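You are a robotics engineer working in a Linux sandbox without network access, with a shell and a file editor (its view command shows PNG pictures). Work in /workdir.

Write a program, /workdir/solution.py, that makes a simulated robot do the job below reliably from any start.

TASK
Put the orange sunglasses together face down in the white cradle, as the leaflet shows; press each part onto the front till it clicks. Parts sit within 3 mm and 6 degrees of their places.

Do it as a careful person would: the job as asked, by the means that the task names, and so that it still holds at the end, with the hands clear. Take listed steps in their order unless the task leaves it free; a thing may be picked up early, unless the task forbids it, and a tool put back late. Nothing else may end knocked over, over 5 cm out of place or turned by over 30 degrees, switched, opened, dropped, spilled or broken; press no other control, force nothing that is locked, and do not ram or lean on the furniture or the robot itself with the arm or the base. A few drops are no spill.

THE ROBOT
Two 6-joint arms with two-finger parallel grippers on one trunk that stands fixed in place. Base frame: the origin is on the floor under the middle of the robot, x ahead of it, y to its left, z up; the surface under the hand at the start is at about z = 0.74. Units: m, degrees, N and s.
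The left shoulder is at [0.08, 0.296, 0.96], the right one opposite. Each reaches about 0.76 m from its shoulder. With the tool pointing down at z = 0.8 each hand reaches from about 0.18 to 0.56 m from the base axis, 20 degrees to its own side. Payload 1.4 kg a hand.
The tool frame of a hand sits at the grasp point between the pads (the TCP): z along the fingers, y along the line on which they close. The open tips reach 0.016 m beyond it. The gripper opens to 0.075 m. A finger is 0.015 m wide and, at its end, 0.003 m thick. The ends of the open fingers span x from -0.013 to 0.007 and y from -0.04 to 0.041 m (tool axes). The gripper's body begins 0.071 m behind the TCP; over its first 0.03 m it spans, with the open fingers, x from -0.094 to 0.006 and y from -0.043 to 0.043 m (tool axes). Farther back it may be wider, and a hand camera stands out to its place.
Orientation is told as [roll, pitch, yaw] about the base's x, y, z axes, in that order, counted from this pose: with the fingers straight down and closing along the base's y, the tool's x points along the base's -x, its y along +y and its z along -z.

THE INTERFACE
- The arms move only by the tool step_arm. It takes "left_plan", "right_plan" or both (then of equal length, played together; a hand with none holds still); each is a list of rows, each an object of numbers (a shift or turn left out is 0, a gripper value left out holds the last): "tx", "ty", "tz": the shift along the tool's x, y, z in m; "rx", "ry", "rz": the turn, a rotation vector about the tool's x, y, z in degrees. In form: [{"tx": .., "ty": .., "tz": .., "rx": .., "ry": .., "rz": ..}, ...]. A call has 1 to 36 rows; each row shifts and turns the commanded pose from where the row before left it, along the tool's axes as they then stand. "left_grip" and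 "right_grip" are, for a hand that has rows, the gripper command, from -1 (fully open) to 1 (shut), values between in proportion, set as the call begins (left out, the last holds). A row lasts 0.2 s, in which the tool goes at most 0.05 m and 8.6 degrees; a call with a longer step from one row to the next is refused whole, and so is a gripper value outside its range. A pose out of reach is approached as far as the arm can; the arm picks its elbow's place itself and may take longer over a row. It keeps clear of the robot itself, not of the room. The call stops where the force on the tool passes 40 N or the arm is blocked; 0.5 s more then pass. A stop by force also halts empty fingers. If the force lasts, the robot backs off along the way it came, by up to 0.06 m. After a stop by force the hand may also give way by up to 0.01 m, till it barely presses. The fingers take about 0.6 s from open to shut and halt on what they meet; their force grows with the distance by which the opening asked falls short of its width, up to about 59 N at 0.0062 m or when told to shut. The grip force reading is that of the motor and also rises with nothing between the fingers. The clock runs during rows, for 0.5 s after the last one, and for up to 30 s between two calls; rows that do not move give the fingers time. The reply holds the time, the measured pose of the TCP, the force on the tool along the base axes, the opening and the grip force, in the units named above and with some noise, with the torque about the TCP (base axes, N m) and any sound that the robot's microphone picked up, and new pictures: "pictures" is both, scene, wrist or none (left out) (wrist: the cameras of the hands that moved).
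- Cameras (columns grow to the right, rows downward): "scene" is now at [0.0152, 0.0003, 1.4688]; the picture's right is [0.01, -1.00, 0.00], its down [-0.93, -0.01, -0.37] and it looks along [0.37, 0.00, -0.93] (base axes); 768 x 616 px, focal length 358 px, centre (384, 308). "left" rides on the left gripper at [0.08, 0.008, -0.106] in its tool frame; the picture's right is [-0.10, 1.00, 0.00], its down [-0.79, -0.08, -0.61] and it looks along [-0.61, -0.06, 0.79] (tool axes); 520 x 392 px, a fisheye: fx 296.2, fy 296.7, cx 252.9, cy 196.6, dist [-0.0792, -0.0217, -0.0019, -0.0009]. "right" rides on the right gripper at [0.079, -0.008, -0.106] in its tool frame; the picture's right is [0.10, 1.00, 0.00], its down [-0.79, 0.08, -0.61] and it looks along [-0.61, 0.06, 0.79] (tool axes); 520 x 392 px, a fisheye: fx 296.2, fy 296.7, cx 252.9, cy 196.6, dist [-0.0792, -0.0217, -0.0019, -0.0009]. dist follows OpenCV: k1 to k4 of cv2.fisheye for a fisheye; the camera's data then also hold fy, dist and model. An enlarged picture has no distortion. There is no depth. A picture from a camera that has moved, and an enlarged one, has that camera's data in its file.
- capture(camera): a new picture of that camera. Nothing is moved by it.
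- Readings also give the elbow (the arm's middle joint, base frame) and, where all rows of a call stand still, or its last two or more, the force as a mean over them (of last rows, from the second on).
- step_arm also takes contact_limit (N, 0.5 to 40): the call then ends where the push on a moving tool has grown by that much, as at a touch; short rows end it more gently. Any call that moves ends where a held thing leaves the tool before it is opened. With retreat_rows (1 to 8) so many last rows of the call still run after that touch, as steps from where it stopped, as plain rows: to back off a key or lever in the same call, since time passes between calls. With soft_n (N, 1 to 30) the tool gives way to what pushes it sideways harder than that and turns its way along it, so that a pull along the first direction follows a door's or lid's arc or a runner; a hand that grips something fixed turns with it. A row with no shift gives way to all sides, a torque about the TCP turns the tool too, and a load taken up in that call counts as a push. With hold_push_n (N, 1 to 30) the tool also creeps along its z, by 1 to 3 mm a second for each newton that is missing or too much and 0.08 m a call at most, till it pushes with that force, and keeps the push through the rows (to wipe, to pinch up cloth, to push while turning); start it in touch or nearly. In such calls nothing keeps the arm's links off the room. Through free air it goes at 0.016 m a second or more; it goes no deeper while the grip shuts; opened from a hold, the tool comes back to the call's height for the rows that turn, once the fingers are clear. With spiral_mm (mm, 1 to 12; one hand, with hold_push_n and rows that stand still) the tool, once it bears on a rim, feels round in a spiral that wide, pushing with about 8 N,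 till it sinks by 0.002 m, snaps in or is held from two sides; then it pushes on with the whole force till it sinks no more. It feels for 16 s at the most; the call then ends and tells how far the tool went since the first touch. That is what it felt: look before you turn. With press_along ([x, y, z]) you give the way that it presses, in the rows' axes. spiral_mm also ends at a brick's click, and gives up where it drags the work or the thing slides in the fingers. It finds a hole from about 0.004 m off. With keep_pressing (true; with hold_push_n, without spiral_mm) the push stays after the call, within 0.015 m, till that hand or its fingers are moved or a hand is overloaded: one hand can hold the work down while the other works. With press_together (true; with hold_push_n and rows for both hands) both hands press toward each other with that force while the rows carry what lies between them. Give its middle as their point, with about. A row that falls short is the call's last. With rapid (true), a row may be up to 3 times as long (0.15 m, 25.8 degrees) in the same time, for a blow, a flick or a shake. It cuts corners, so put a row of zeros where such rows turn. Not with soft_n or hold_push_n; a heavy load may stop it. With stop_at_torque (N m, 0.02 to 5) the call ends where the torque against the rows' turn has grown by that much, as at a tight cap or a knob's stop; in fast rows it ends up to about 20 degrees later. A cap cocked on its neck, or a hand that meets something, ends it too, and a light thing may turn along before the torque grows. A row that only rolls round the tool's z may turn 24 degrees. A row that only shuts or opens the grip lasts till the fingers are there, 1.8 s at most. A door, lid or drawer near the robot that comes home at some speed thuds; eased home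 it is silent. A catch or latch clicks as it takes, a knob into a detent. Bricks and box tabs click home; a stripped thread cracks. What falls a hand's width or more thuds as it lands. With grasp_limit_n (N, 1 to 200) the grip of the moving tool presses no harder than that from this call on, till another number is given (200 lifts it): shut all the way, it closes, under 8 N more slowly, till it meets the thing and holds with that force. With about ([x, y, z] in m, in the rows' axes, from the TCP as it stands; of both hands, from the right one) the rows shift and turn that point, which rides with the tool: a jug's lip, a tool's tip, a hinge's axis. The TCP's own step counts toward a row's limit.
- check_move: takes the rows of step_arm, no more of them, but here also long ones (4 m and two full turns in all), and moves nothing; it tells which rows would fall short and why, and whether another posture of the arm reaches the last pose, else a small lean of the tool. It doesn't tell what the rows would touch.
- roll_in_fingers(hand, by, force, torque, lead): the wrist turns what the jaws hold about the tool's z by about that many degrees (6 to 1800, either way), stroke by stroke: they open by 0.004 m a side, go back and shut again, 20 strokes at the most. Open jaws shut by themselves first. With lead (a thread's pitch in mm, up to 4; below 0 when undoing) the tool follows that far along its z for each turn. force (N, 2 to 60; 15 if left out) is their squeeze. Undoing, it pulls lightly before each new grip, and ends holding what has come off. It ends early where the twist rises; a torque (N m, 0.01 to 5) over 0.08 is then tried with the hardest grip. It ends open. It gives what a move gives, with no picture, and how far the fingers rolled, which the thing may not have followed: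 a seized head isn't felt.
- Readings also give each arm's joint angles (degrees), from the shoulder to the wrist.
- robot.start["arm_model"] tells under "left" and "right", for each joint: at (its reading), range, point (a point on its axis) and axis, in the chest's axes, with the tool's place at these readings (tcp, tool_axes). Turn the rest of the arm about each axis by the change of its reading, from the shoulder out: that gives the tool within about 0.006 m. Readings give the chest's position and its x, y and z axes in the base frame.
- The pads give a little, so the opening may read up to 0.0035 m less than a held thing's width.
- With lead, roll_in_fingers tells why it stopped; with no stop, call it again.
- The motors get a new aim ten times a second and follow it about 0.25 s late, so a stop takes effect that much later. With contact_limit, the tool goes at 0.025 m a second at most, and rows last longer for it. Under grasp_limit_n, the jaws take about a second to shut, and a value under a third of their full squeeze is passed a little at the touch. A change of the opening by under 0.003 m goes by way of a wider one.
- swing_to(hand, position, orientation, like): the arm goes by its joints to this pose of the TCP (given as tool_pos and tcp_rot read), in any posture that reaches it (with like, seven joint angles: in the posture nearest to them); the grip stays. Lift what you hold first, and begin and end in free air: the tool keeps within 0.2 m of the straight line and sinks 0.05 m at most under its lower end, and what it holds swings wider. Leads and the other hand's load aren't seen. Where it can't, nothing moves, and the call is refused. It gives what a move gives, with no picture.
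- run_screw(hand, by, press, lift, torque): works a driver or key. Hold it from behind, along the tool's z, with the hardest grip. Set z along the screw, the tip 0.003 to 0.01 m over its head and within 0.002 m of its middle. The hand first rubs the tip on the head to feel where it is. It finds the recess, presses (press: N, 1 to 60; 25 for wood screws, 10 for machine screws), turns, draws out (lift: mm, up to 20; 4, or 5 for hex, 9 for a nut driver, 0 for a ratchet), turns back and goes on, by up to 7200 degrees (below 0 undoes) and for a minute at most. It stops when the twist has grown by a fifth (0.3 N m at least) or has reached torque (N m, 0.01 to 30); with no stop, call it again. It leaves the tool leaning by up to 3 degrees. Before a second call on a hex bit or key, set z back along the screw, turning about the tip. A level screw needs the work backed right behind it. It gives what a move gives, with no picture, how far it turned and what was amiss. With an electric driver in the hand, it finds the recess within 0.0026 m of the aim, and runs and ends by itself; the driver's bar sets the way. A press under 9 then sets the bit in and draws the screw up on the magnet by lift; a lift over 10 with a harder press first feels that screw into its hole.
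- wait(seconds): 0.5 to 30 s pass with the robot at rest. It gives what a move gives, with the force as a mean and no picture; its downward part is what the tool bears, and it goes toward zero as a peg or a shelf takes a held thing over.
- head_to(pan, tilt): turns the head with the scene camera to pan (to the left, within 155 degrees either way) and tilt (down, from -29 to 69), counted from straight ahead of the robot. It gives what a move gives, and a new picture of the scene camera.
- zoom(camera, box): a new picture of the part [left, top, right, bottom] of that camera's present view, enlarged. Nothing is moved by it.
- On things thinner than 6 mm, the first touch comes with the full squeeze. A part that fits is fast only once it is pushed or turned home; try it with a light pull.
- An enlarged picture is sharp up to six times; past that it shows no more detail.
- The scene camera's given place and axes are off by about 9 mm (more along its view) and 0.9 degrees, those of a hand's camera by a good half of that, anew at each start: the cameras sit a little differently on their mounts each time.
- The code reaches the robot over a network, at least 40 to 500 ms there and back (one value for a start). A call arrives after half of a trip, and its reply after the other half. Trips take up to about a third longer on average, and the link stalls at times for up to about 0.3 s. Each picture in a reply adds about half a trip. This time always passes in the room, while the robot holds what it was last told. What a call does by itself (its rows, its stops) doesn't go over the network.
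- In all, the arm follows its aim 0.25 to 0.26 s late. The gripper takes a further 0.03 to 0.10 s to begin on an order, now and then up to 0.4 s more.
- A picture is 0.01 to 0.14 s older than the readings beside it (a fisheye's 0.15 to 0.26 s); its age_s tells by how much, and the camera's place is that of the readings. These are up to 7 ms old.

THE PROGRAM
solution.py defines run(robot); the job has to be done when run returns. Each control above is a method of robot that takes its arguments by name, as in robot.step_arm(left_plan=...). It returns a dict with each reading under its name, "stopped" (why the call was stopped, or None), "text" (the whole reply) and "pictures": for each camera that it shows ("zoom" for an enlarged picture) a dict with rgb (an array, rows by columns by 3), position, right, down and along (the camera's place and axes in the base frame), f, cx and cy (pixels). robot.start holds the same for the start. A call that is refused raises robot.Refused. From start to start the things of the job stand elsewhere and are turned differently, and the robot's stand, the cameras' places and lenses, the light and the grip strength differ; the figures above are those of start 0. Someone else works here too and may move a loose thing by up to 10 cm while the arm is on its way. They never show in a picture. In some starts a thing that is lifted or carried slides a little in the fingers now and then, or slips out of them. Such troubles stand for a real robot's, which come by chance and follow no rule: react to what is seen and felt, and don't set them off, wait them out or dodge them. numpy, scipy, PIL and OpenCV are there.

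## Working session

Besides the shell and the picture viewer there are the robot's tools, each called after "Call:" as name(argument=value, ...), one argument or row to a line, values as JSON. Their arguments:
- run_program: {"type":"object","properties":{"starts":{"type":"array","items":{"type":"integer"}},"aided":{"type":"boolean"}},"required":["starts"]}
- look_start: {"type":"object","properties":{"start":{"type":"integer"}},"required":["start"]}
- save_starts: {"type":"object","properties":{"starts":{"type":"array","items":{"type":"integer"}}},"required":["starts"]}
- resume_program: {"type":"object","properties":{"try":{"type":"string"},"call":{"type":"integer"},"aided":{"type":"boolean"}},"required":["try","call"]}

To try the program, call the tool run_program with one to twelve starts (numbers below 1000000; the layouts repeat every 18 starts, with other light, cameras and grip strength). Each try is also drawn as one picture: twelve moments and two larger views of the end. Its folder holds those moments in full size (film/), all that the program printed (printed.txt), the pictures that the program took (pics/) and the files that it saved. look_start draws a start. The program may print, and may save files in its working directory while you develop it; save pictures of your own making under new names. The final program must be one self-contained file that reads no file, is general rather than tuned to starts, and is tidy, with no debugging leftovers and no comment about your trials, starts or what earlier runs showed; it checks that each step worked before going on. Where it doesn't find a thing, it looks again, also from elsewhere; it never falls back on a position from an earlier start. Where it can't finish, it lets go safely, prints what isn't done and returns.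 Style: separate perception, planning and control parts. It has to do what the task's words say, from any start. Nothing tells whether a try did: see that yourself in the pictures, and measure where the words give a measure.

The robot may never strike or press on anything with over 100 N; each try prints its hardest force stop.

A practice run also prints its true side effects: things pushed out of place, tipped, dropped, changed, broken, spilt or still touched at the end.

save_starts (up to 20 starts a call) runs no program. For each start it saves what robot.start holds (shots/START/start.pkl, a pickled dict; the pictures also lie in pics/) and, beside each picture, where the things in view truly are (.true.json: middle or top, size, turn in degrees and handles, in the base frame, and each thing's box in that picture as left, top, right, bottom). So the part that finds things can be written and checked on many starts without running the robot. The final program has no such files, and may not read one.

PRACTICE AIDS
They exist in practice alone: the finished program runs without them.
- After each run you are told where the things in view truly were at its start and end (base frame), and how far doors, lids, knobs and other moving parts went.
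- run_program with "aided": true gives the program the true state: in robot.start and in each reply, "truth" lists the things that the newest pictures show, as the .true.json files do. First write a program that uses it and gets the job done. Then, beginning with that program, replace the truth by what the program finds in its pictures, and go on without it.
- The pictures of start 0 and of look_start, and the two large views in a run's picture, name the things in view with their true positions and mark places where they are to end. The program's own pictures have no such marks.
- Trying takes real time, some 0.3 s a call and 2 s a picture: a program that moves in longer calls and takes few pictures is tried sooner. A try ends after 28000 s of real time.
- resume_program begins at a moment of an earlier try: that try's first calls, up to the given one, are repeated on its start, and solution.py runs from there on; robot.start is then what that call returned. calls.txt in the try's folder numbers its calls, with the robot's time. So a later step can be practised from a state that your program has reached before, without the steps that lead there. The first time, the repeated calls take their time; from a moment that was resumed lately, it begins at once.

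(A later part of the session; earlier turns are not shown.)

```bash
cd /workdir; sed -n 1,330p src/60_job.py
```

```text
# ======================================================================================
# Control: getting about over the table
# ======================================================================================

MOST_SLIDES = 4
ASKEW = 0.0017  # a front that lies so far off rests on the cradle's wall


class Bench:
    """The hands and the table, with what is known to stand on it."""

    def __init__(self, robot):
        self.hands = [Hand(robot, side) for side in ("left", "right")]
        self.parks = {hand: hand.chain.solve(shift(0.22, side * 0.5, 0.96) @ turn("z", -90) @ DOWN)[0][0]
                      for hand, side in zip(self.hands, SIDES)}
        self.scene = Scene(robot)
        self.work = None
        self.loose_temples = []
        self.busy = None  # the hand that is out over the table

    def obstacles(self, but=None):
        """Points on the tall things."""
        temples = self.loose_temples + [self.work.place_of(step) for step in self.work.done if step.kind is TEMPLE]
        clouds = [apply(place, TEMPLE.shape.points[::20]) for place in temples
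                  if but is None or np.linalg.norm(place[:3, 3] - but[:3, 3]) > 0.03]
        leaflet = np.zeros((0, 3)) if self.scene.leaflet is None else leaflet_points(self.scene.leaflet)
        return np.vstack([leaflet, *clouds])

    def clutter(self, kind, place):
        """Points on the tops of the low things round a part: what the head sees, and the cradle's edge."""
        seen = self.scene.clutter(kind, place)
        return seen if self.work.holds(place[:3, 3]) else np.vstack([seen, apply(self.work.cradle, cradle_top().points)])

    def move(self, hand, angles, opening=None):
        """Takes a hand to a posture; if it is hemmed in, it first goes back the way it came."""
        boxes = hand_boxes(max(opening or 0, hand.opening)) + ([hand.load.box()] if hand.load else [])
        for way_out in ([hand.angles], [hand.angles, hand.came_by]):
            route = plan_route(hand.chain, way_out[-1], angles, boxes, self.obstacles())
            if route is not None:
                return hand.follow(way_out + route[1:], opening)
        raise Trouble(f"the {hand.side} hand has no free way")

    def park(self):
        if self.busy:
            self.move(self.busy, self.parks[self.busy])
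            self.busy = None

    def travel(self, hand, goal, opening=None):
        if self.busy is not hand:
            self.park()
        self.busy = hand
        self.move(hand, hand.chain.solve(goal)[0][0], opening)

    def view(self, hand, point):
        viewpoint = plan_viewpoint(hand.chain, point, self.obstacles())
        if viewpoint is None:
            raise Trouble(f"the {hand.side} hand has no place to look from")
        self.travel(hand, viewpoint, FULL_OPENING)

    def view_work(self, hand):
        self.view(hand, self.work.cradle[:3, 3])

    def look_round(self, first=0):
        """Clears the view and looks at the table with the head in one pose after another."""
        self.park()
        for pan, tilt in np.roll(HEAD_POSES, -first, 0).tolist():
            self.scene.look(pan, tilt)
            yield self.scene

    def look_from_above(self):
        """Looks at the table with the raised hands, as a thing may be hidden from the head or glare at it."""
        for (hand, side), ahead in product(zip(self.hands, SIDES), (0.28, 0.45)):
            with suppress(Trouble):
                self.view(hand, np.array([ahead, side * 0.08, TABLE_Z + 0.18]))
                yield Overview(hand.eye, self.scene.leaflet)

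    def calibrate(self, hand):
        """Looks at the fingers against bare table, in one place after another."""
        for tries, point in enumerate(self.scene.free_spots(0.055, 3) + [self.work.cradle[:3, 3]]):
            with suppress(Trouble):
                self.view(hand, point)
                sights = []
                for opening in (FULL_OPENING, 0.038, 0.012):
                    hand.open_to(opening)
                    sights.append(hand.eye.finger_sight())
                if hand.eye.calibrate(sights, 0.85 - 0.08 * tries):
                    return
        raise Trouble(f"the {hand.side} camera doesn't make out its fingers")

    def survey(self):
        """Learns where the fixed and the tall things are, and how the arms and cameras err."""
        for hand in self.hands:
            hand.follow([hand.angles, self.parks[hand]])
        cradles = []
        for scene in self.look_round():
            cradles = cradles or scene.find(CRADLE)
            self.loose_temples = max(self.loose_temples, scene.find(TEMPLE, 2), key=len)
            if cradles and scene.leaflet is not None and len(self.loose_temples) == 2:
                break
        if not cradles:
            raise Trouble("the cradle is not to be seen")
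        self.work = Work(cradles[0])
        note('cradle', pw(self.work.cradle), self.scene.leaflet is not None and pw(self.scene.leaflet))
        for hand in self.hands[::-1]:
            self.calibrate(hand)
            self.view_work(hand)
            hand.eye.balance_colours()
            seen = [hand.eye.locate_work(self.work, span, tilt) for span, tilt in ((0.05, 0.06), (0.012, 0.03))]
            if seen[-1] is None:
                raise Trouble(f"the {hand.side} camera doesn't find the cradle")
            note('cradle', pw(seen[-1]), np.round(hand.chain.errors * np.r_[[57.3] * 6, 1e3, 1e3], 1))

    def recentre(self, hand):
        """Checks that the work lies between the cradle's walls, and slides it back if it doesn't."""
        for tries in range(MOST_SLIDES + 1):
            self.view_work(hand)
            seen = any(hand.eye.locate_work(self.work, span) is not None for span in (0.012, 0.03))
            note('check', tw(self.work.play)[[0, 1, 5]], seen)
            if seen and self.work.offset() < ASKEW:
                return
            if seen and tries < MOST_SLIDES:
                self.slide_work()
            hand = self.busy if seen else self.hands[self.hands[0] is hand]
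        raise Trouble("the front isn't seen to lie between the cradle's walls")

    def slide_work(self):
        """Sets a fingertip on each lens and steers the work toward the middle of the cradle."""
        work, opening = self.work, 0.036
        planned = plan_touch(self.hands, work.cradle @ work.play, opening, self.obstacles())
        if planned is None:
            raise Trouble("the lenses are out of reach")
        hand, touch = planned
        self.travel(hand, raised(touch, HIGH_LIFT), opening)
        hand.glide(raised(touch, LIFT))
        hand.settle(raised(touch, 0.007))
        hand.land(hand.tool[2, 3] - touch[2, 3])
        for _ in range(7):
            if hand.eye.locate_work(work) is None or work.offset() < 0.0008:
                break
            if hand.lag < TOUCH_LAG + 0.001:
                hand.descend(0.0015)
            hand.push(work.cradle @ inverse(work.play) @ inverse(work.cradle))
            note('slide', tw(work.play)[[0, 1, 5]], round(hand.lag * 1e3, 1), hand.reading('ft_force')[2])
        hand.glide(raised(hand.tool, HIGH_LIFT))

    def find_loose(self, kind, failures):
        """The pose of the next part of a kind. After a failure it may lie askew in the cradle."""
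        def ignore(point):
            fitted = [middle_of(kind, self.work.place_of(step)) for step in self.work.done if step.kind is kind]
            return self.scene.in_line(point, fitted) or self.work.holds(point) and not failures

        def wanted(kind):
            return sum(step.kind is kind for step in STEPS if step not in self.work.done)

        for looks, scene in enumerate(self.look_round(failures // 2)):
            found = scene.find(kind, wanted(kind), ignore, 4 + 2 * looks)
            if kind is TEMPLE:
                self.loose_temples = found or self.loose_temples
            elif not all(scene.shows(TEMPLE, place) for place in self.loose_temples):
                self.loose_temples = scene.find(TEMPLE, wanted(TEMPLE), self.work.holds) or self.loose_temples
                note('temples moved', [pw(place) for place in self.loose_temples])
            note('found', [pw(place) for place in found])
            if found:
                return max(found, key=lambda place: (self.work.holds(place[:3, 3]), place[1, 3]))
        for overview in self.look_from_above():
            for place in overview.find(kind, 1, ignore):
                note('found above', pw(place))
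                return place
        raise Trouble(f"no {kind.name} is to be seen")


# ======================================================================================
# Control: handling one part
# ======================================================================================

GRIP_FORCE, TEMPLE_GRIP_FORCE, PRESS_FORCE = 40, 55, 24
RUN_UP_TOP, MOUTH = 0.026, 0.0025  # heights over a seat and over its rim
FIRST_DEPTH = 0.0065  # a part is sent no deeper till it is seen to have gone in
BLOCKED_LAG = 0.009  # fingers that stop so far short stand on something
FLEX = 0.0005  # how the hand gives way to a touch
LEAD = 0.0004  # the front is aimed so far ahead, as it drifts back while it sinks
DEEPEST_GRIP = 0.0036  # of a flat part, beyond the plan
GRIP_TOLERANCES = {FRONT: (0.002, 0.001), LENS: (0.002, 0.001), PAD: (0.0016, 0.0016), BAR: (0.0016, 0.0016),
                   TEMPLE: (0.0022, 0.0025)}  # sideways and in height
NUDGES = [(0, 0), (0, 0), (0, 1), (0, -1), (0, 0), (1, 0), (-1, 0), (0, 2), (0, -2)]  # millimetres


class Handling:
    """One hand taking one part to its seat."""

    def __init__(self, bench, step, transfer):
        self.bench, self.work, self.step, self.kind = bench, bench.work, step, step.kind
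        self.hand, self.grip, self.source = transfer.hand, transfer.grip, transfer.source
        self.seat = self.work.place_of(step)  # as the hand last saw it
        self.clicks_before = self.hand.robot.clicks
        self.taken_from = None  # the arm's posture and the part's pose, as read, when it was gripped

    # ---- taking it up and putting it down

    def locate(self, span, yaws=(0,)):
        """Sees the part anew where it stands."""
        seen = self.hand.eye.locate(self.kind, self.source, self.work.cradle, span, yaws)
        if seen is None:
            raise Trouble(f"the {self.kind.name} is not where it was")
        note('seen', tw(inverse(seen @ self.grip.tool) @ self.hand.tool))
        self.source = seen if is_tilted(seen) else raised(levelled(seen), seen[2, 3])
        return seen

    def spot(self):
        """Finds the part from the standoff, at whichever height it turns out to rest."""
        guess, yaws = self.source, range(-20, 21, 5) if self.kind is TEMPLE else range(-8, 9, 4)
        heights = [self.seat[2, 3]] if self.work.holds(guess[:3, 3]) else self.kind.rests
        heights = heights + [guess[2, 3]] * int(is_tilted(guess))
        for height in sorted(heights, key=lambda rest: abs(rest - guess[2, 3])):
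            self.source = self.bench.scene.at_height(self.kind, guess, height)
            with suppress(Trouble):
                return self.locate(0.025, yaws)
        raise Trouble(f"the {self.kind.name} is not where it was")

    def sound(self):
        """Touches the table round a part that is too small to show its height."""
        hand = self.hand
        if not hand.land(hand.tip_height - TABLE_Z - 0.002):
            raise Trouble("the fingers don't reach the table")
        self.source = raised(levelled(self.source), hand.tip_height + FLEX)
        note('sounded', round((self.source[2, 3] - TABLE_Z) * 1e3, 1))
        return self.locate(0.006)

    def close_in(self, goal):
        """Comes in on a pose round the part: from above, or along the fingers if it is a temple."""
        self.hand.swoop(goal, *((self.grip.reach, -goal[:3, 2], 0.008) if self.kind is TEMPLE else (0.028,)))
        if self.hand.lag > BLOCKED_LAG:
            raise Trouble(f"something keeps the fingers from the {self.kind.name}")

    def draw_clear(self, seen, place):
        """Slides a fallen lens away from what it lies against or on; gives its pose."""
        hand, grip, bench = self.hand, self.grip, self.bench
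        if place[2, 3] > LENS.rests[0] - 0.006:
            return place
        seen = bench.scene.at_height(LENS, seen, place[2, 3])
        move = plan_drag(bench.scene, hand.chain, seen, place, grip, bench.obstacles())
        note('clear', None if move is None else np.round(move * 1e3))
        if move is None:
            return place
        downhill = unit(np.cross(place[:3, 2], np.cross(place[:3, 2], UP))) * is_tilted(place)
        foot = shift(*0.012 * downhill) @ raised(levelled(place), place[2, 3])  # so as not to drag its prop along
        touch = foot @ Grip(grip.heading, max(grip.lean, 0), -4, 4).tool
        hand.open_to(0.006)
        hand.settle(raised(touch, 0.01))
        if hand.land(hand.tool[2, 3] - touch[2, 3]):
            hand.drag(move)
        hand.glide(raised(hand.tool, LIFT))
        self.source = shift(*move) @ raised(levelled(place), TABLE_Z)
        bench.travel(hand, self.source @ grip.standoff, grip.opening)
        return self.spot()

    def straddle(self):
        """Brings the open fingers round the part; gives its pose."""
        hand, grip, upright = self.hand, self.grip, self.kind is TEMPLE
        self.bench.travel(hand, self.source @ grip.standoff, grip.opening)
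        place = self.draw_clear(self.source, self.spot()) if self.kind is LENS else self.spot()
        hand.settle(place @ grip.standoff if upright else raised(place @ grip.tool, 0.015))
        place = self.locate(0.006)
        if self.kind is PAD and not self.work.holds(place[:3, 3]):
            self.close_in(raised(place @ grip.tool, 0.002))
            place = self.sound()
        for _ in range(3):
            self.close_in(place @ grip.tool)
            place = self.locate(0.004)
            if hand.is_at(place @ grip.tool, *GRIP_TOLERANCES[self.kind]):
                break
        return place

    def grasp(self, place):
        hand = self.hand
        hand.shut(TEMPLE_GRIP_FORCE if self.kind is TEMPLE else GRIP_FORCE)
        if abs(hand.opening + 0.0007 - self.grip.width) > 0.0035:
            raise Trouble(f"the fingers missed the {self.kind.name}")
        hand.load = Load(self.kind, inverse(hand.tool) @ place, self.grip, hand.opening)
        self.taken_from = hand.angles, hand.read_tool @ hand.load.place
        hand.load.place = hand.load.squared()

    def rehearse(self):
        """Sees the cradle from where the part will be put in, as the arm errs differently in each posture."""
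        self.bench.travel(self.hand, raised(self.seat @ self.grip.tool, LIFT), self.grip.opening)
        self.hand.chain.reconsider()
        with suppress(Unseen):
            self.see_front()
        note('rehearse', *self.hand.eye.swells)

    def pick(self):
        if self.kind is TEMPLE:  # its own picture tells too little of its height
            self.rehearse()
        self.grasp(self.straddle())
        self.bench.loose_temples = [other for other in self.bench.loose_temples if self.kind is not TEMPLE
                                    or np.linalg.norm((other - self.source)[:3, 3]) > 0.04]
        self.hand.glide(raised(self.hand.tool, LIFT))
        if is_tilted(self.source):
            self.follow_load(swivel=0.1, least=0.0)
        else:
            self.follow_load((0.002, 0.002, 0.002 if self.kind is LENS else 0.0005), 0.015, 0.0)

    def follow_load(self, slide=(0.002, 0.002, 0.002), swivel=0.04, least=0.001):
        """Takes the part's new pose in the fingers if it has slid by more than the least; tells if it is seen."""
        load, eye = self.hand.load, self.hand.eye
        fit = eye.measure_load(load, slide, swivel)
        slid = eye.apart(self.kind, load.place, fit.place)
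        note('load', round(fit.support, 2), round(slid * 1e3, 1), load.width, tw(inverse(load.place) @ fit.place), tw(load.grip.tool @ fit.place))
        if fit.support < 0.5 * self.kind.vividness:
            return False
        if self.kind is TEMPLE:
            load.slid, load.place = load.slid + (inverse(load.place) @ fit.place)[2, 3], fit.place
            if load.gauged:  # light touches swivel it, but don't slide it
                load.raise_foot(-load.slid, eye.mount)
        elif slid >= least:
            load.place, load.gauged = fit.place, False
        return True

    def set_down(self, place):
        hand = self.hand
        self.bench.travel(hand, raised(place @ inverse(hand.load.place), LIFT))
        hand.settle(raised(place @ inverse(hand.load.place), 0.006 + TANG * MM * (self.kind is TEMPLE)))
        hand.land(self.hand.tool[2, 3] - (place @ inverse(hand.load.place))[2, 3])
        hand.release()

    def give_up(self):
        """Puts back what is still held and loose, or else draws the open fingers out of the way."""
        hand = self.hand
        hand.play([STILL] * 2)
```

```bash
cd /workdir; sed -n 330,600p src/60_job.py
```

```text
        hand.play([STILL] * 2)
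        if hand.load and self.clicked():
            hand.release()
        elif hand.load:
            angles, place = self.taken_from
            hand.glide(raised(hand.tool, LIFT))
            self.set_down(hand.chain.correction(angles) @ place)
        else:
            hand.open_to(max(hand.opening, self.grip.opening))
            hand.glide(hand.tool @ shift(z=-self.grip.reach))

    # ---- putting it in

    def see_front(self, span=0.012):
        front = self.hand.eye.locate_work(self.work, span)
        if front is None:
            raise Unseen("the cradle is not to be seen")
        self.seat = front @ self.step.seat

    def look(self, offset=np.eye(4)):
        """Sees the seat anew; gives the pose of the load relative to a place that is offset from it."""
        self.see_front()
        lies = inverse(self.seat @ offset) @ self.hand.tool @ self.hand.load.place
        note('look', tw(lies), *self.hand.eye.swells, tw(self.work.play)[[0, 1, 5]], self.hand.reading('ft_force')[2], 'TOUCH' * int(self.hand.lag > 0))
        return lies

    def miss(self, lies):
        """How far sideways the ends of the load are from where they should be."""
        ends = np.outer(SIDES, [0.7 * self.kind.shape.points[:, 0].max(), 0, 0])
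        return np.linalg.norm((apply(lies, ends) - ends)[:, :2], axis=1).max()

    def hover(self, offset, gap, tolerance, rehearsed):
        """Brings the load to hang a gap over the rim, moved by an offset from its seat; gives its height."""
        hand, step = self.hand, self.step
        height = step.depth + gap if rehearsed else max(step.hover, step.depth + gap)
        aim = self.seat @ offset @ inverse(hand.load.place)
        for looks in range(8):
            hand.swoop(raised(aim, height), RUN_UP_TOP - height)
            lies = self.look(offset)
            miss, low = self.miss(lies), height < step.depth + gap + 0.0015
            if self.clicked() or low and miss < tolerance * (1 + looks / 5) and abs(lies[2, 3] - height) < gap:
                break
            goal = raised(self.seat @ offset @ inverse(hand.load.place), height)
            aim = raised(hand.aim_for(goal, 1.0 if miss > 0.0012 else 0.65), -height)
            if miss < 0.002:
                height = step.depth + gap
        return lies[2, 3]

    def gauge(self):
        """Stands the load on something firm beside its seat.

        A picture tells badly how far away a small thing is, which would put it off sideways as much as in
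        height. Standing, its height is known, so its pose can be set right along the camera's ray.
        """
        hand, step = self.hand, self.step
        facing = turn("z", self.grip.heading)
        beside = facing @ step.beside @ inverse(facing)
        height = self.hover(beside, 0.0045, step.leeway, False)
        if not hand.land(height - hand.lag - step.depth):
            raise Trouble(f"the {self.kind.name} touches nothing")
        if self.kind is TEMPLE:
            self.follow_load()
        self.set_standing(self.look(beside))
        if self.kind is TEMPLE:
            hand.glide(raised(hand.tool, LIFT))
            self.follow_load()

    def set_standing(self, lies):
        """Corrects the load's pose, which was seen to lie so while it stood at the height of the rim."""
        load = self.hand.load
        load.raise_foot(np.clip(self.step.depth - lies[2, 3], -0.015, 0.015), self.hand.eye.mount)
        load.gauged = True
        note('gauged', round((self.step.depth - lies[2, 3]) * 1e3, 1))

    def clicked(self):
        return self.hand.robot.clicks > self.clicks_before

    def insert(self):
        """Lowers the load into its seat and lets go."""
        hand, step = self.hand, self.step
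        self.bench.travel(hand, raised(self.seat @ inverse(hand.load.place), LIFT))
        lead, span = shift(y=LEAD * (self.kind is FRONT)), 0.012
        for tries, nudge in enumerate(NUDGES * (3 if self.kind is TEMPLE else 1)):  # a temple can't well be put back
            if not self.follow_load() and self.kind is not TEMPLE:
                raise Trouble(f"the {self.kind.name} doesn't sit in the fingers as it should")
            if self.kind in (FRONT, LENS) and (self.grip.tool @ hand.load.place)[2, 3] > DEEPEST_GRIP:
                raise Trouble(f"the fingertips stand out under the {self.kind.name}")
            try:
                if span:
                    self.see_front(span)
                if step.beside is not None and (not hand.load.gauged or tries % 5 == 4):
                    self.gauge()
                height = self.hover(lead @ shift(*np.array(nudge) * MM), MOUTH, 0.0005, hand.load.gauged or tries > 0)
                entered, span = self.clicked() or self.lower(height), None
            except Unseen:
                note('note', 'unseen')
                entered, span = self.clicked(), 0.03
            if entered:
                return hand.release()
            hand.glide(raised(hand.tool, LIFT + (self.seat - hand.tool @ hand.load.place)[2, 3] + step.depth))
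        raise Trouble(f"the {self.kind.name} doesn't go in")

    def lower(self, height):
        """Takes the load down from a height, and presses it if it is a temple; tells whether it may be let go."""
        hand, depth = self.hand, self.step.depth
        hand.descend(max(0.001, height - hand.lag - depth + min(depth + 0.001, FIRST_DEPTH)))
        note('down', round(hand.lag * 1e3, 1), hand.reading('ft_force'), 'clicks', int(self.clicked()), 'elbow', hand.angles[2])
        if self.kind is LENS or self.clicked():
            return True
        lies = self.look()
        height = apply(lies, self.kind.shape.points * [1, 1, 0])[:, 2].max()
        if self.kind is FRONT:  # fingertips that reach the floor may hold it up, over its place
            floored = hand.tip_height < self.seat[2, 3] + 0.0008 and self.miss(lies) < 0.0008
            return floored or height < 0.65 * depth
        if height > 0.67 * depth:
            if hand.lag > TOUCH_LAG and lies[2, 3] > depth + 0.0003:
                self.set_standing(lies)
            return False
        if self.kind is TEMPLE:
            hand.load.gauged = False
            if not hand.press(PRESS_FORCE, height + 0.005):  # a tang that is well in would lift the front
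                lies = self.look()
                return self.miss(lies) < 0.004 and lies[2, 3] < 0.5 * depth
        return True

    def press_home(self, step):
        """Presses on the middle of a fitted part with the shut fingertips, which can't lever it off again."""
        hand = self.hand
        hand.open_to(0.0)
        with suppress(Unseen):
            self.see_front()
        top = step.kind.shape.points[:, 2].max() / MM + 0.6
        touch = self.seat @ inverse(self.step.seat) @ step.seat @ Grip(self.grip.heading, self.grip.lean, -5, top).tool
        clicks = hand.robot.clicks
        hand.settle(raised(touch, 0.009))
        hand.descend(hand.tool[2, 3] - touch[2, 3] + 0.002)
        note('finger', round(hand.lag * 1e3, 1), hand.reading('ft_force'), hand.robot.clicks - clicks)
        if hand.robot.clicks == clicks:
            hand.press(PRESS_FORCE, step.depth + 0.004)
        hand.glide(raised(hand.tool, LIFT))

    def press_temple(self):
        """Grips a temple that stands in its socket anew, and presses it."""
        hand = self.hand
        hand.open_to(self.grip.opening)
        for _ in range(3):
            self.see_front()
            place = raised(self.seat, 0.003)
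            if not hand.is_at(place @ self.grip.tool, *GRIP_TOLERANCES[TEMPLE]):
                self.close_in(place @ self.grip.tool)
        self.grasp(place)
        hand.press(PRESS_FORCE, TANG * MM)
        hand.release()

    def sits_home(self):
        """Whether the part is seen to lie in its seat."""
        hand = self.hand
        hand.open_to(max(self.grip.opening, 0.04))
        self.see_front()
        seen = hand.eye.locate(self.kind, self.seat, self.work.cradle, 0.004)
        apart = np.inf if seen is None else hand.eye.apart(self.kind, *(inverse(hand.tool) @ [self.seat, seen]))
        note('home', round(apart * 1e3, 1))
        return apart < (0.012 if self.kind is TEMPLE else 0.001 + 0.3 * self.step.depth)  # it stands only if it is in

    def secure(self):
        """Presses the part till it clicks, and then the others again if one of them has popped out.

        What clicks between two calls is not heard: a part that lies in its seat and takes the full pressure is in.
        """
        robot = self.hand.robot
        for _ in range(2):
            if not self.clicked():
                self.press_temple() if self.kind is TEMPLE else self.press_home(self.step)
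        if not self.clicked():
            if not self.sits_home():
                raise Trouble(f"the {self.step.name} didn't click")
            robot.clicks += 1
        fitted = [self.step] + self.work.done[:0:-1]
        for step in fitted * (self.kind is not TEMPLE):
            if robot.fastened < len(fitted):
                self.press_home(step)

    def check_front(self, strict):
        """Makes sure that the front lies within the walls of the cradle."""
        self.bench.view_work(self.hand)
        fits = self.hand.eye.inspect_front(self.work)
        if fits is None:
            raise Trouble("the cradle is not to be seen")
        flat, leaning = fits
        note('front', round(flat.support, 2), tw(flat.place), round(leaning.support, 2), tw(leaning.place))
        off, lean = np.abs(flat.place[:2, 3]).max(), tilt_of(leaning.place)
        if off > (0.0014 if strict else 0.0025) or lean > (3.5 if strict else 5) or flat.support < (0.72 if strict else 0.5):
            raise Trouble("the front lies on the cradle's wall")
        self.work.play = levelled(flat.place)


# ======================================================================================
# Control: the job
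# ======================================================================================

MOST_FAILURES, MOST_STOPS = 8, 3


class Job:
    """Takes the leaflet's steps one by one, checking each."""

    def __init__(self, robot):
        self.robot = Link(robot)
        self.bench = Bench(self.robot)

    def plan(self, step, source, failed, may_stop):
        bench, kind = self.bench, step.kind
        spots = bench.scene.free_spots(0.03 + np.abs(kind.shape.points[:, :2]).max()) if may_stop else []
        transfer = plan_transfer(bench.hands, kind, source, bench.work.place_of(step), spots,
                                 bench.obstacles(source), bench.clutter(kind, source), failed)
        if transfer is None:
            raise Trouble(f"the {kind.name} is out of reach")
        note('==', step.name, transfer.hand.side, 'lean', transfer.grip.lean, 'heading', transfer.grip.heading, 'cost', round(transfer.cost), transfer.stop is not None and pw(transfer.stop))
        return transfer

    def carry_out(self, step):
        failures, stops, failed, source = 0, 0, [], None
        fastened = self.robot.fastened
        while self.robot.fastened <= fastened:
            handling = None
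            try:
                if source is None:
                    source = self.bench.find_loose(step.kind, failures)
                transfer = self.plan(step, source, failed, stops < MOST_STOPS + failures)
                handling = Handling(self.bench, step, transfer)
                handling.pick()
                if transfer.stop is not None:
                    handling.set_down(transfer.stop)
                    source, stops, failed = transfer.stop, stops + 1, []
                    continue
                handling.insert()
                if step.kind is FRONT:
                    return handling.check_front(strict=failures < 2)
                return handling.secure()
            except Trouble as trouble:
                note('TROUBLE', trouble)
                source, failures = None, failures + 1
                if handling:
                    failed.append(handling)
                    with suppress(Trouble):
                        handling.give_up()
                if failures == MOST_FAILURES and self.robot.fastened <= fastened:
                    raise

    def do(self):
        bench, undone = self.bench, list(STEPS)
        try:
            bench.survey()
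            for step in STEPS:
                self.carry_out(step)
                bench.work.done.append(undone.pop(0))
                if step.kind is BAR:
                    with suppress(Trouble):
                        bench.recentre(bench.busy)
            bench.recentre(bench.busy)
            if self.robot.fastened < len(STEPS) - 1:
                print("A part popped out and was not heard to click in again.")
        except Trouble as trouble:
            print(f"Stopped, as {trouble}. Not fitted: {', '.join(step.name for step in undone) or 'nothing'}.")
        with suppress(Trouble):
            bench.park()


def run(robot):
    Job(robot).do()
```

```bash
cd /workdir; cat src/45_plan.py
```

```text
# ======================================================================================
# Planning: grips and routes
# ======================================================================================

DOWN = pose([[0, -1, 0], [-1, 0, 0], [0, 0, -1]])  # the tool over a part, its camera toward the part's -y
FINGER_CORNER = np.array([0.007, 0.0, 0.016])  # the lowest corner of a leaning fingertip
CAMERA = np.array([0.08, 0.0, -0.106])  # roughly, in the tool's frame
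CLUTTER_Z = TABLE_Z + 0.04  # all but the temples and the leaflet lie under this height
LIFT, HIGH_LIFT = 0.028, 0.11
FULL_OPENING = 0.0752
ELBOW_ROOM = 0.046  # round the middle of a lens on the table, for the fingers
STOP_COST = 18.0  # of setting a part down to grip it anew, in degrees of strain


class Step:
    """A part to put in (lengths given in millimetres).

    It has a seat on the front, a depth by which it goes in, a height at which it hangs free of
    all, and a move from its seat (as seen from the hand) after which it would stand on something
    firm, with the leeway that it has there.
    """

    def __init__(self, kind, seat, depth, hover, beside=None, leeway=1.5):
        self.kind, self.seat, self.beside = kind, shift(*np.array(seat) * MM), beside
        self.depth, self.hover, self.leeway = depth * MM, hover * MM, leeway * MM
        self.name = {1: "right ", 0: "", -1: "left "}[np.sign(seat[0])] + kind.name


STEPS = [Step(FRONT, (0, 0, 0), WALL_Z, 7, turn("z", 5)),
         *[Step(LENS, (side * LENS_X, 0, LEDGE_Z), FACE_Z - LEDGE_Z, 14) for side in SIDES],
         Step(PAD, (0, 11.5, FACE_Z), PEG, 11, shift(0.004)),
         Step(BAR, (0, 26, FACE_Z), PEG, 16, shift(0, 0.007)),
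         *[Step(TEMPLE, (-side * 66.8, 15.2, SOCKET_Z), TANG, 14, shift(-side * 0.005, -0.034, (WALL_Z - SOCKET_Z) * MM), 3)
           for side in SIDES]]


class Grip:
    """A way to hold a part: the tool's pose in the part's frame, and the openings (given in millimetres).

    The fingers lean away from the hand's camera, and may roll to one side. Not every grip leaves
    room to put the part in its seat; the others serve to fetch it.
    """

    def __init__(self, heading, lean, forward, height, width=0, clearance=0, roll=0, fits_seat=True, reach=45, slant=0):
        self.heading, self.lean, self.slant = heading, lean, slant + max(lean, -2 * lean) + 2 * abs(roll)
        self.fits_seat, self.reach = fits_seat and not roll and lean >= 0, reach * MM
        height += abs(roll) / 8 + max(0, -lean) / 5
        self.width, self.opening = width * MM, (width + 2 * clearance) * MM
        self.tool = (turn("z", heading) @ shift(0, forward * MM, height * MM) @ DOWN
                     @ turn("x", roll) @ turn("y", -lean) @ shift(*-FINGER_CORNER))
        self.standoff = self.tool @ shift(z=-self.reach)

    def is_like(self, other):
        return (self.heading, self.width) == (other.heading, other.width)


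def grips_of(kind, lean):
    """The grips on a kind of part at one lean."""
    sin, cos = np.sin(np.radians(lean)), np.cos(np.radians(lean))
    rolls = (0,) if lean % 10 else (0, 12, -12, 24, -24) if lean <= 10 else (0, 12, -12)
    if kind is FRONT and 0 <= lean <= 25:  # by the bridge, through the rims
        return [Grip(heading, lean, 0.15 * lean - 7, 0.7, 21.5, 6) for heading in (0, 180)]
    if kind is LENS and lean <= 25:  # by its long edges, or by its ends
        return ([Grip(heading, lean, 0.1 * lean - 7.5, 1.2, 40.7, 6) for heading in (90, -90)]
                + [Grip(heading, lean, 0.1 * lean - 7.5, 1.2, 51.7, 6, fits_seat=False) for heading in (0, 180)])
    if kind is PAD and lean <= 40:  # by its body, short of the legs, or by the ends of these
        return ([Grip(0, lean, 9 * sin / cos - 4, 4.3, 12.9, 7, roll) for roll in rolls]
                + [Grip(180, lean, min(0.36 * lean - 13.5, -7), 4.3, 12.9, 8, roll) for roll in rolls]
                + [Grip(heading, lean, 7 * sin / cos + forward, 3.5, 21.6, 6, 0, False, slant=12)
                   for heading, forward in ((0, -25.5), (180, 11.5)) if lean >= 0])
    if kind is BAR and lean <= 40:  # beside its middle, where the nose pad leaves room, or by an end
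        return ([Grip(heading, lean, 9 + 9.5 * sin / cos, 3.5, 9, 7) for heading in (90, -90)]
                + [Grip(heading, lean, -26, 3.5, 9, 7, roll, False) for heading in (90, -90) for roll in rolls]
                + [Grip(heading, lean, 28, 3.5, 9, 7, 0, False) for heading in (90, -90) if lean <= 10])
    if kind is TEMPLE and lean >= 10:  # as low as its hook allows
        return [Grip(0, lean, 8 * sin - 7 * cos, 74 - 7 * sin - 8 * cos, 5, 13, reach=85)]
    return []


class Load:
    """A part in the fingers: its pose in the tool's frame, how it was taken, and the opening that holds it."""

    def __init__(self, kind, place, grip, width):
        self.kind, self.place, self.grip, self.width = kind, place, grip, width
        self.gauged = False  # whether a touch has shown how far it reaches out of the fingers
        self.slid = 0.0  # how far a temple has seemed to slide up since it was gripped or gauged

    def squared(self):
        """The pose with the part's flat sides laid against the pads."""
        if self.kind in (FRONT, LENS):
            return self.place
        ideal, pinch = inverse(self.grip.tool), self.grip.tool @ shift(*FINGER_CORNER)
        off = to_twist(shift(*-FINGER_CORNER) @ self.place @ pinch) * [1, 0, 1, 0, 1, 0]
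        return shift(*FINGER_CORNER) @ from_twist(off) @ shift(*-FINGER_CORNER) @ ideal

    def slack(self, slide, swivel):
        """How the part may move, along and about its own axes: flat sides keep lying against the pads."""
        if self.kind in (FRONT, LENS):
            return np.r_[slide, swivel, swivel, 0.05]
        if self.kind is TEMPLE:  # a swivel looks like a slide, and is told from it by touch
            return np.array([0.001, 0.0002, 0.002, 0.002, 0.015, 0.005])
        across = np.abs(self.grip.tool[:3, 1]) > 0.7
        return np.r_[np.where(across, 0.001, slide), np.where(across, swivel, [0.015, 0.015, 0.03])]

    def raise_foot(self, rise, camera):
        """Corrects the pose along a camera's ray, so that the part rises.

        As far as that takes back a seeming slide, the part has swivelled between the pads instead.
        """
        ray = unit(self.place[:3, 3] - camera[:3, 3])
        ray /= ray @ self.place[:3, 2]
        swivel = np.median([0, rise, -self.slid]) * (ray @ self.place[:3, 1]) / self.grip.tool[2, 3]
        self.place, self.slid = shift(*ray * rise) @ self.place @ turn("x", np.degrees(swivel)), 0.0

    def box(self):
        points = apply(self.place, self.kind.whole.points)
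        return np.array([points.min(0), points.max(0)])


def hand_boxes(opening):
    """Boxes round the fingertips, the fingers, the body, the wrist and the camera (tool frame)."""
    half = opening / 2
    return [np.array(box) for box in (
        [[-0.015, -half - 0.005, 0.005], [0.008, half + 0.005, 0.016]],
        [[-0.035, -half - 0.010, -0.015], [0.008, half + 0.010, 0.005]],
        [[-0.054, -half - 0.018, -0.035], [0.008, half + 0.018, -0.015]],
        [[-0.075, -half - 0.027, -0.065], [0.008, half + 0.027, -0.035]],
        [[-0.096, -0.046, -0.280], [0.012, 0.046, -0.065]],
        [[0.012, -0.025, -0.135], [0.105, 0.025, -0.088]])]


def corners_at(tools, boxes):
    """For each pose of the tool, where the corners of its boxes are."""
    corners = np.array([[x, y, z] for box in boxes for x in box[:, 0] for y in box[:, 1] for z in box[:, 2]])
    return corners @ tools[:, :3, :3].transpose(0, 2, 1) + tools[:, None, :3, 3]


def gap_to(obstacles, tools, boxes):
    """For each pose of the tool, the least distance from its boxes to the obstacles' points."""
    gaps = np.ones(len(tools))
    if len(obstacles):
        local = ((obstacles[None] - tools[:, None, :3, 3]) @ tools[:, :3, :3]).astype(np.float32)
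        for low, high in np.float32(boxes):
            outside = np.maximum(np.maximum(low - local, local - high), 0)
            gaps = np.minimum(gaps, np.sqrt(np.einsum("tpc,tpc->tp", outside, outside).min(1)))
    return gaps


def gap_to_body(chain, angles, boxes):
    """For each posture, how far the boxes keep off the plate that the arms stand on, and off the shoulders."""
    x, y, z = np.moveaxis(corners_at(chain.forward(angles, as_read=True)[0], boxes), -1, 0)
    plate = np.maximum(x - 0.168, z - 0.848)
    shoulder = np.hypot(np.maximum(x - 0.08, 0), np.abs(y) - 0.296) - 0.056 + 0.25 * np.abs(z - 0.965)
    return np.minimum(plate, np.maximum(shoulder, z - 1.04)).min(1)


def is_blinded(tools):
    """For each pose of the tool, whether the top of that plate lies between its camera and its fingertips."""
    sight = np.linspace(CAMERA, [0.025, 0, 0.03], 12)
    x, _, z = np.moveaxis(corners_at(tools, np.stack([sight, sight], 1)), -1, 0)
    return np.any((x < 0.172) & (z < 0.882), 1)


def height_to_spare(tools, boxes):
    """How far the boxes keep over the low things, but for a cone round each end of the way."""
    paths = corners_at(tools, boxes)
    floor = np.full(paths.shape[:2], CLUTTER_Z + 0.012)
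    for end in (paths[0], paths[-1]):
        away = np.linalg.norm(paths[..., :2] - end[:, :2], axis=2)
        floor = np.minimum(floor, end[:, 2] - 0.003 + 1.2 * np.maximum(away - 0.015, 0))
    return (paths[..., 2] - floor).min()


def between(postures, step):
    """Postures along straight lines through the given ones, at most step degrees apart."""
    legs = [np.linspace(a, b, int(np.abs(b - a).max() / step) + 2)[1:] for a, b in zip(postures, postures[1:])]
    return np.vstack([postures[0], *legs])


def plan_route(chain, start, goal, boxes, obstacles):
    """The lowest way from one posture to another that keeps clear of everything, or None."""
    def detour(part, shoulder, elbow):
        return np.clip(start + part * (goal - start) + [0, -shoulder, elbow, shoulder - elbow, 0, 0], *chain.limits)

    routes = [[start, goal]] + [[start, detour(ease, shoulder, elbow), detour(1 - ease, shoulder, elbow), goal]
                                for shoulder, elbow in DETOURS for ease in (0.15, 0.0)]
    ends = gap_to(obstacles, chain.forward([start, goal])[0], boxes)
    for wanted in (0.03, 0.012):
        for route in routes:
            postures = between(route, 2.0)
            tools = chain.forward(postures)[0]
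            from_ends = np.linalg.norm(tools[:, None, :3, 3] - tools[[0, -1], :3, 3], axis=2)
            needed = np.minimum(wanted, (0.7 * ends + 0.3 * from_ends).min(1))
            if (height_to_spare(tools, boxes) >= 0 and np.all(gap_to(obstacles, tools, boxes) >= needed)
                    and np.all((gap_to_body(chain, postures, boxes) > 0) | (from_ends.min(1) < 0.02))):
                return route
    return None


DETOURS = sorted(((shoulder, elbow) for shoulder in (2, 5, 8, 12, 18, 26, 36, 48) for elbow in (-12, 0, 10, 22, 36, 52)),
                 key=lambda item: item[0] + 0.3 * abs(item[1] - 0.5 * item[0]))


def strain_of(chain, tools, opening, obstacles):
    """How awkward each pose of the tool is for the arm, in degrees; infinite where it won't do.

    A nearly straight elbow counts as awkward, as the arm then stops less exactly.
    """
    flat = tools.reshape(-1, 4, 4)
    angles, reached = chain.solve(flat)
    spare = np.minimum(angles - chain.limits[0], chain.limits[1] - angles).min(1)
    strain = np.maximum(0, 8 - spare) + 0.7 * np.maximum(0, EASY_ELBOW_BEND - angles[:, 2]) + 100 * is_blinded(flat)
    boxes = hand_boxes(opening)
    if reached.any():
        body = gap_to_body(chain, angles[reached], boxes)
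        strain[reached] += 8 * np.maximum(0, 15 - body / MM)
        reached[reached] = (gap_to(obstacles, flat[reached], boxes) > 0.01) & (body > 0)
    return np.where(reached, strain, np.inf).reshape(tools.shape[:-2])


def crowding(clutter, tools, openings):
    """For each pose of the tool, how deep the low things reach into the wedge of its fingers or its line of sight."""
    local = (clutter - tools[..., None, :3, 3]) @ tools[..., :3, :3]
    x, y, z = np.moveaxis(local, -1, 0)
    back = FINGER_CORNER[2] - z
    depths = [back, 0.007 - x, 0.73 * (x + 0.004 + 0.94 * back), openings[:, None] / 2 + 0.003 + 0.27 * back - np.abs(y)]
    off_sight = np.linalg.norm(np.cross(local - [0, 0, 0.01], unit(CAMERA - [0, 0, 0.01])), axis=-1)
    return np.max(np.maximum(np.min(depths, 0) + 0.003, (0.005 - off_sight) / 2), -1, initial=0)


class Transfer:
    """A hand and a grip that take a part from its source to its seat, or to a stop on the way."""

    def __init__(self, hand, grip, source, stop, cost):
        self.hand, self.grip, self.source, self.stop, self.cost = hand, grip, source, stop, cost


def easiest_transfer(hands, kind, source, seat, stops, obstacles, clutter, failed):
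    """The first of the easiest series of up to three transfers, or None. What has failed there is shunned."""
    grips = [grip for lean in range(-15, 60, 5) for grip in grips_of(kind, lean)]
    flips = [turn("z", flip) for flip in range(0, 360, kind.period)]
    places = np.array([[place @ flip for flip in flips] for place in (source, seat, *stops)])
    tools = places[:, :, None] @ np.array([grip.tool for grip in grips])
    tools = np.stack([tools, raised(tools, LIFT), tools @ shift(z=-grips[0].reach)])
    strains = np.array([strain_of(hand.chain, tools, grips[0].opening, obstacles).max(0) for hand in hands])
    strains += [0.5 * grip.slant for grip in grips]  # by hand, place, flip and grip
    crowded = crowding(clutter, tools[0, 0], np.array([grip.opening for grip in grips]))
    strains[:, 0] += np.minimum(crowded / MM * 8, 100)
    failed = [tried for tried in failed if np.linalg.norm((tried.source - source)[:3, 3]) < 0.015]
    strains[:, 0] += [[[60 * sum(tried.hand is hand and tried.grip.is_like(grip) for tried in failed)
                        for grip in grips]] for hand in hands]
    strains[:, 1] = np.where([grip.fits_seat for grip in grips], 2.5 * strains[:, 1], np.inf)
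    costs = 0.4 * (strains.min(2)[:, :, None] + strains[:, None, :, 0])  # by hand, from, to and grip
    legs = costs.min((0, 3))
    onward = legs[:, 1] + STOP_COST
    onward = np.minimum(onward, (legs + onward).min(1) + STOP_COST)
    onward[:2] = np.inf, 0
    totals = costs[:, 0] + onward[:, None]
    hand, stop, grip = np.unravel_index(np.argmin(totals), totals.shape)
    if not np.isfinite(totals.min()):
        return None
    return Transfer(hands[hand], grips[grip], places[0, np.argmin(strains[hand, 0, :, grip])],
                    None if stop == 1 else places[stop, 0], totals.min())


def plan_transfer(hands, kind, source, seat, spots, obstacles, clutter, failed):
    """The way to take a part to its seat: directly if that is easy, else by a free spot of the table."""
    direct = easiest_transfer(hands, kind, source, seat, [], obstacles, clutter, failed)
    if direct and direct.cost < STOP_COST + 5 or kind is TEMPLE:
        return direct
    stops = [shift(*spot) @ turn("z", yaw) @ shift(*-kind.shape.middle[:2])
             for spot in spots for yaw in range(0, kind.period, 30)]
    return easiest_transfer(hands, kind, source, seat, stops, obstacles, clutter, failed)


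def plan_viewpoint(chain, point, obstacles, headings=(0, 25, -25, 50, -50, 90, -90)):
    """A pose of the tool from which its camera sees a point past the open fingertips, or None."""
    outward = point[:2] - chain.points[0, :2]
    bearing = np.degrees(np.arctan2(outward[1], outward[0]))
    tools = np.array([shift(*point) @ turn("z", bearing - 90 + heading) @ DOWN @ turn("y", -lean) @ shift(-0.01, 0, -back)
                      for lean in range(0, 45, 10) for back in (0.085, 0.135, 0.185) for heading in headings])
    usable = strain_of(chain, tools, FULL_OPENING + 0.03, obstacles) < 100
    return tools[np.argmax(usable)] if usable.any() else None


def plan_touch(hands, front, opening, obstacles):
    """The hand and the pose of its tool that most easily set a fingertip on each lens, or None."""
    grips = [Grip(0, lean, -5, LEDGE_Z + 4) for lean in range(0, 45, 5)]
    tools = np.array([front @ grip.tool for grip in grips])
    strains = np.array([strain_of(hand.chain, np.stack([tools, raised(tools, HIGH_LIFT)]), opening, obstacles).max(0)
                        for hand in hands]) + [0.5 * grip.slant for grip in grips]
    hand, grip = np.unravel_index(np.argmin(strains), strains.shape)
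    return (hands[hand], tools[grip]) if np.isfinite(strains.min()) else None


def plan_drag(scene, chain, seen, place, grip, obstacles):
    """The move that best draws a lens from among other things onto open table, or None if it needs or has none.

    The head has seen it at one pose, and the hand has found it at another.
    """
    if not is_tilted(place) and scene.room_round(LENS, seen, np.zeros(3)) > ELBOW_ROOM:
        return None
    headings, lengths = np.radians(np.arange(0, 360, 15)), np.arange(0.02, 0.13, 0.01)
    ways = np.c_[np.cos(headings), np.sin(headings), 0 * headings]
    moves = ways[:, None] * lengths[:, None]
    rooms = scene.room_round(LENS, seen, moves)
    flat = raised(levelled(place), TABLE_Z)
    tools = np.array([shift(*move) @ flat @ grip.tool for move in moves.reshape(-1, 3)])
    strains = strain_of(chain, np.stack([tools, raised(tools, LIFT)]), grip.opening, obstacles).max(0)
    costs = (np.cumsum(np.maximum(0, 0.03 - rooms), 1) + 3 * np.maximum(0, ELBOW_ROOM + 0.01 - rooms) + 0.15 * lengths
             - 0.08 * (ways @ place[:3, 2])[:, None] + 0.0005 * strains.reshape(rooms.shape))
    return moves.reshape(-1, 3)[np.argmin(costs)] if np.isfinite(costs.min()) else None
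```

```bash
cd /workdir; cat dev/ed.py; cat src/*.py | grep -v "note(" | awk 'length>120 {print NR": "length": "$0}'; python3 -m pyflakes --version; python3 -m pycodestyle --version; python3 -m flake8 --version; python3 --version
```

```text
def sub(f,a,b,n=1):
    f=f if '/' in f else [g for g in __import__('glob').glob('/workdir/src/*.py') if f in g][0]
    s=open(f).read();assert s.count(a)>=1,(f,a[:80]);open(f,'w').write(s.replace(a,b) if n==0 else s.replace(a,b,n))
def block(f,start,end,new):
    """replaces from the text start up to (not including) the text end"""
    f=f if '/' in f else [g for g in __import__('glob').glob('/workdir/src/*.py') if f in g][0]
    s=open(f).read();i=s.index(start);j=len(s) if end is None else s.index(end,i+1);open(f,'w').write(s[:i]+new+s[j:])
700: 121:                 misfit = min(np.abs(np.log((size + 0.012) / (size_seen(view, kind, option, middle_z) + 0.01))) @ [1.5, 1]
1195: 124:          *[Step(TEMPLE, (-side * 66.8, 15.2, SOCKET_Z), TANG, 14, shift(-side * 0.005, -0.034, (WALL_Z - SOCKET_Z) * MM), 3)
1362: 121: DETOURS = sorted(((shoulder, elbow) for shoulder in (2, 5, 8, 12, 18, 26, 36, 48) for elbow in (-12, 0, 10, 22, 36, 52)),
1388: 121:     depths = [back, 0.007 - x, 0.73 * (x + 0.004 + 0.94 * back), openings[:, None] / 2 + 0.003 + 0.27 * back - np.abs(y)]
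1442: 122:     tools = np.array([shift(*point) @ turn("z", bearing - 90 + heading) @ DOWN @ turn("y", -lean) @ shift(-0.01, 0, -back)
1719: 121:         return seen if self.work.holds(place[:3, 3]) else np.vstack([seen, apply(self.work.cradle, cradle_top().points)])
2188: 125:         if off > (0.0014 if strict else 0.0025) or lean > (3.5 if strict else 5) or flat.support < (0.72 if strict else 0.5):
Python 3.13.15
python3.13: No module named pyflakes
python3.13: No module named pycodestyle
python3.13: No module named flake8
```

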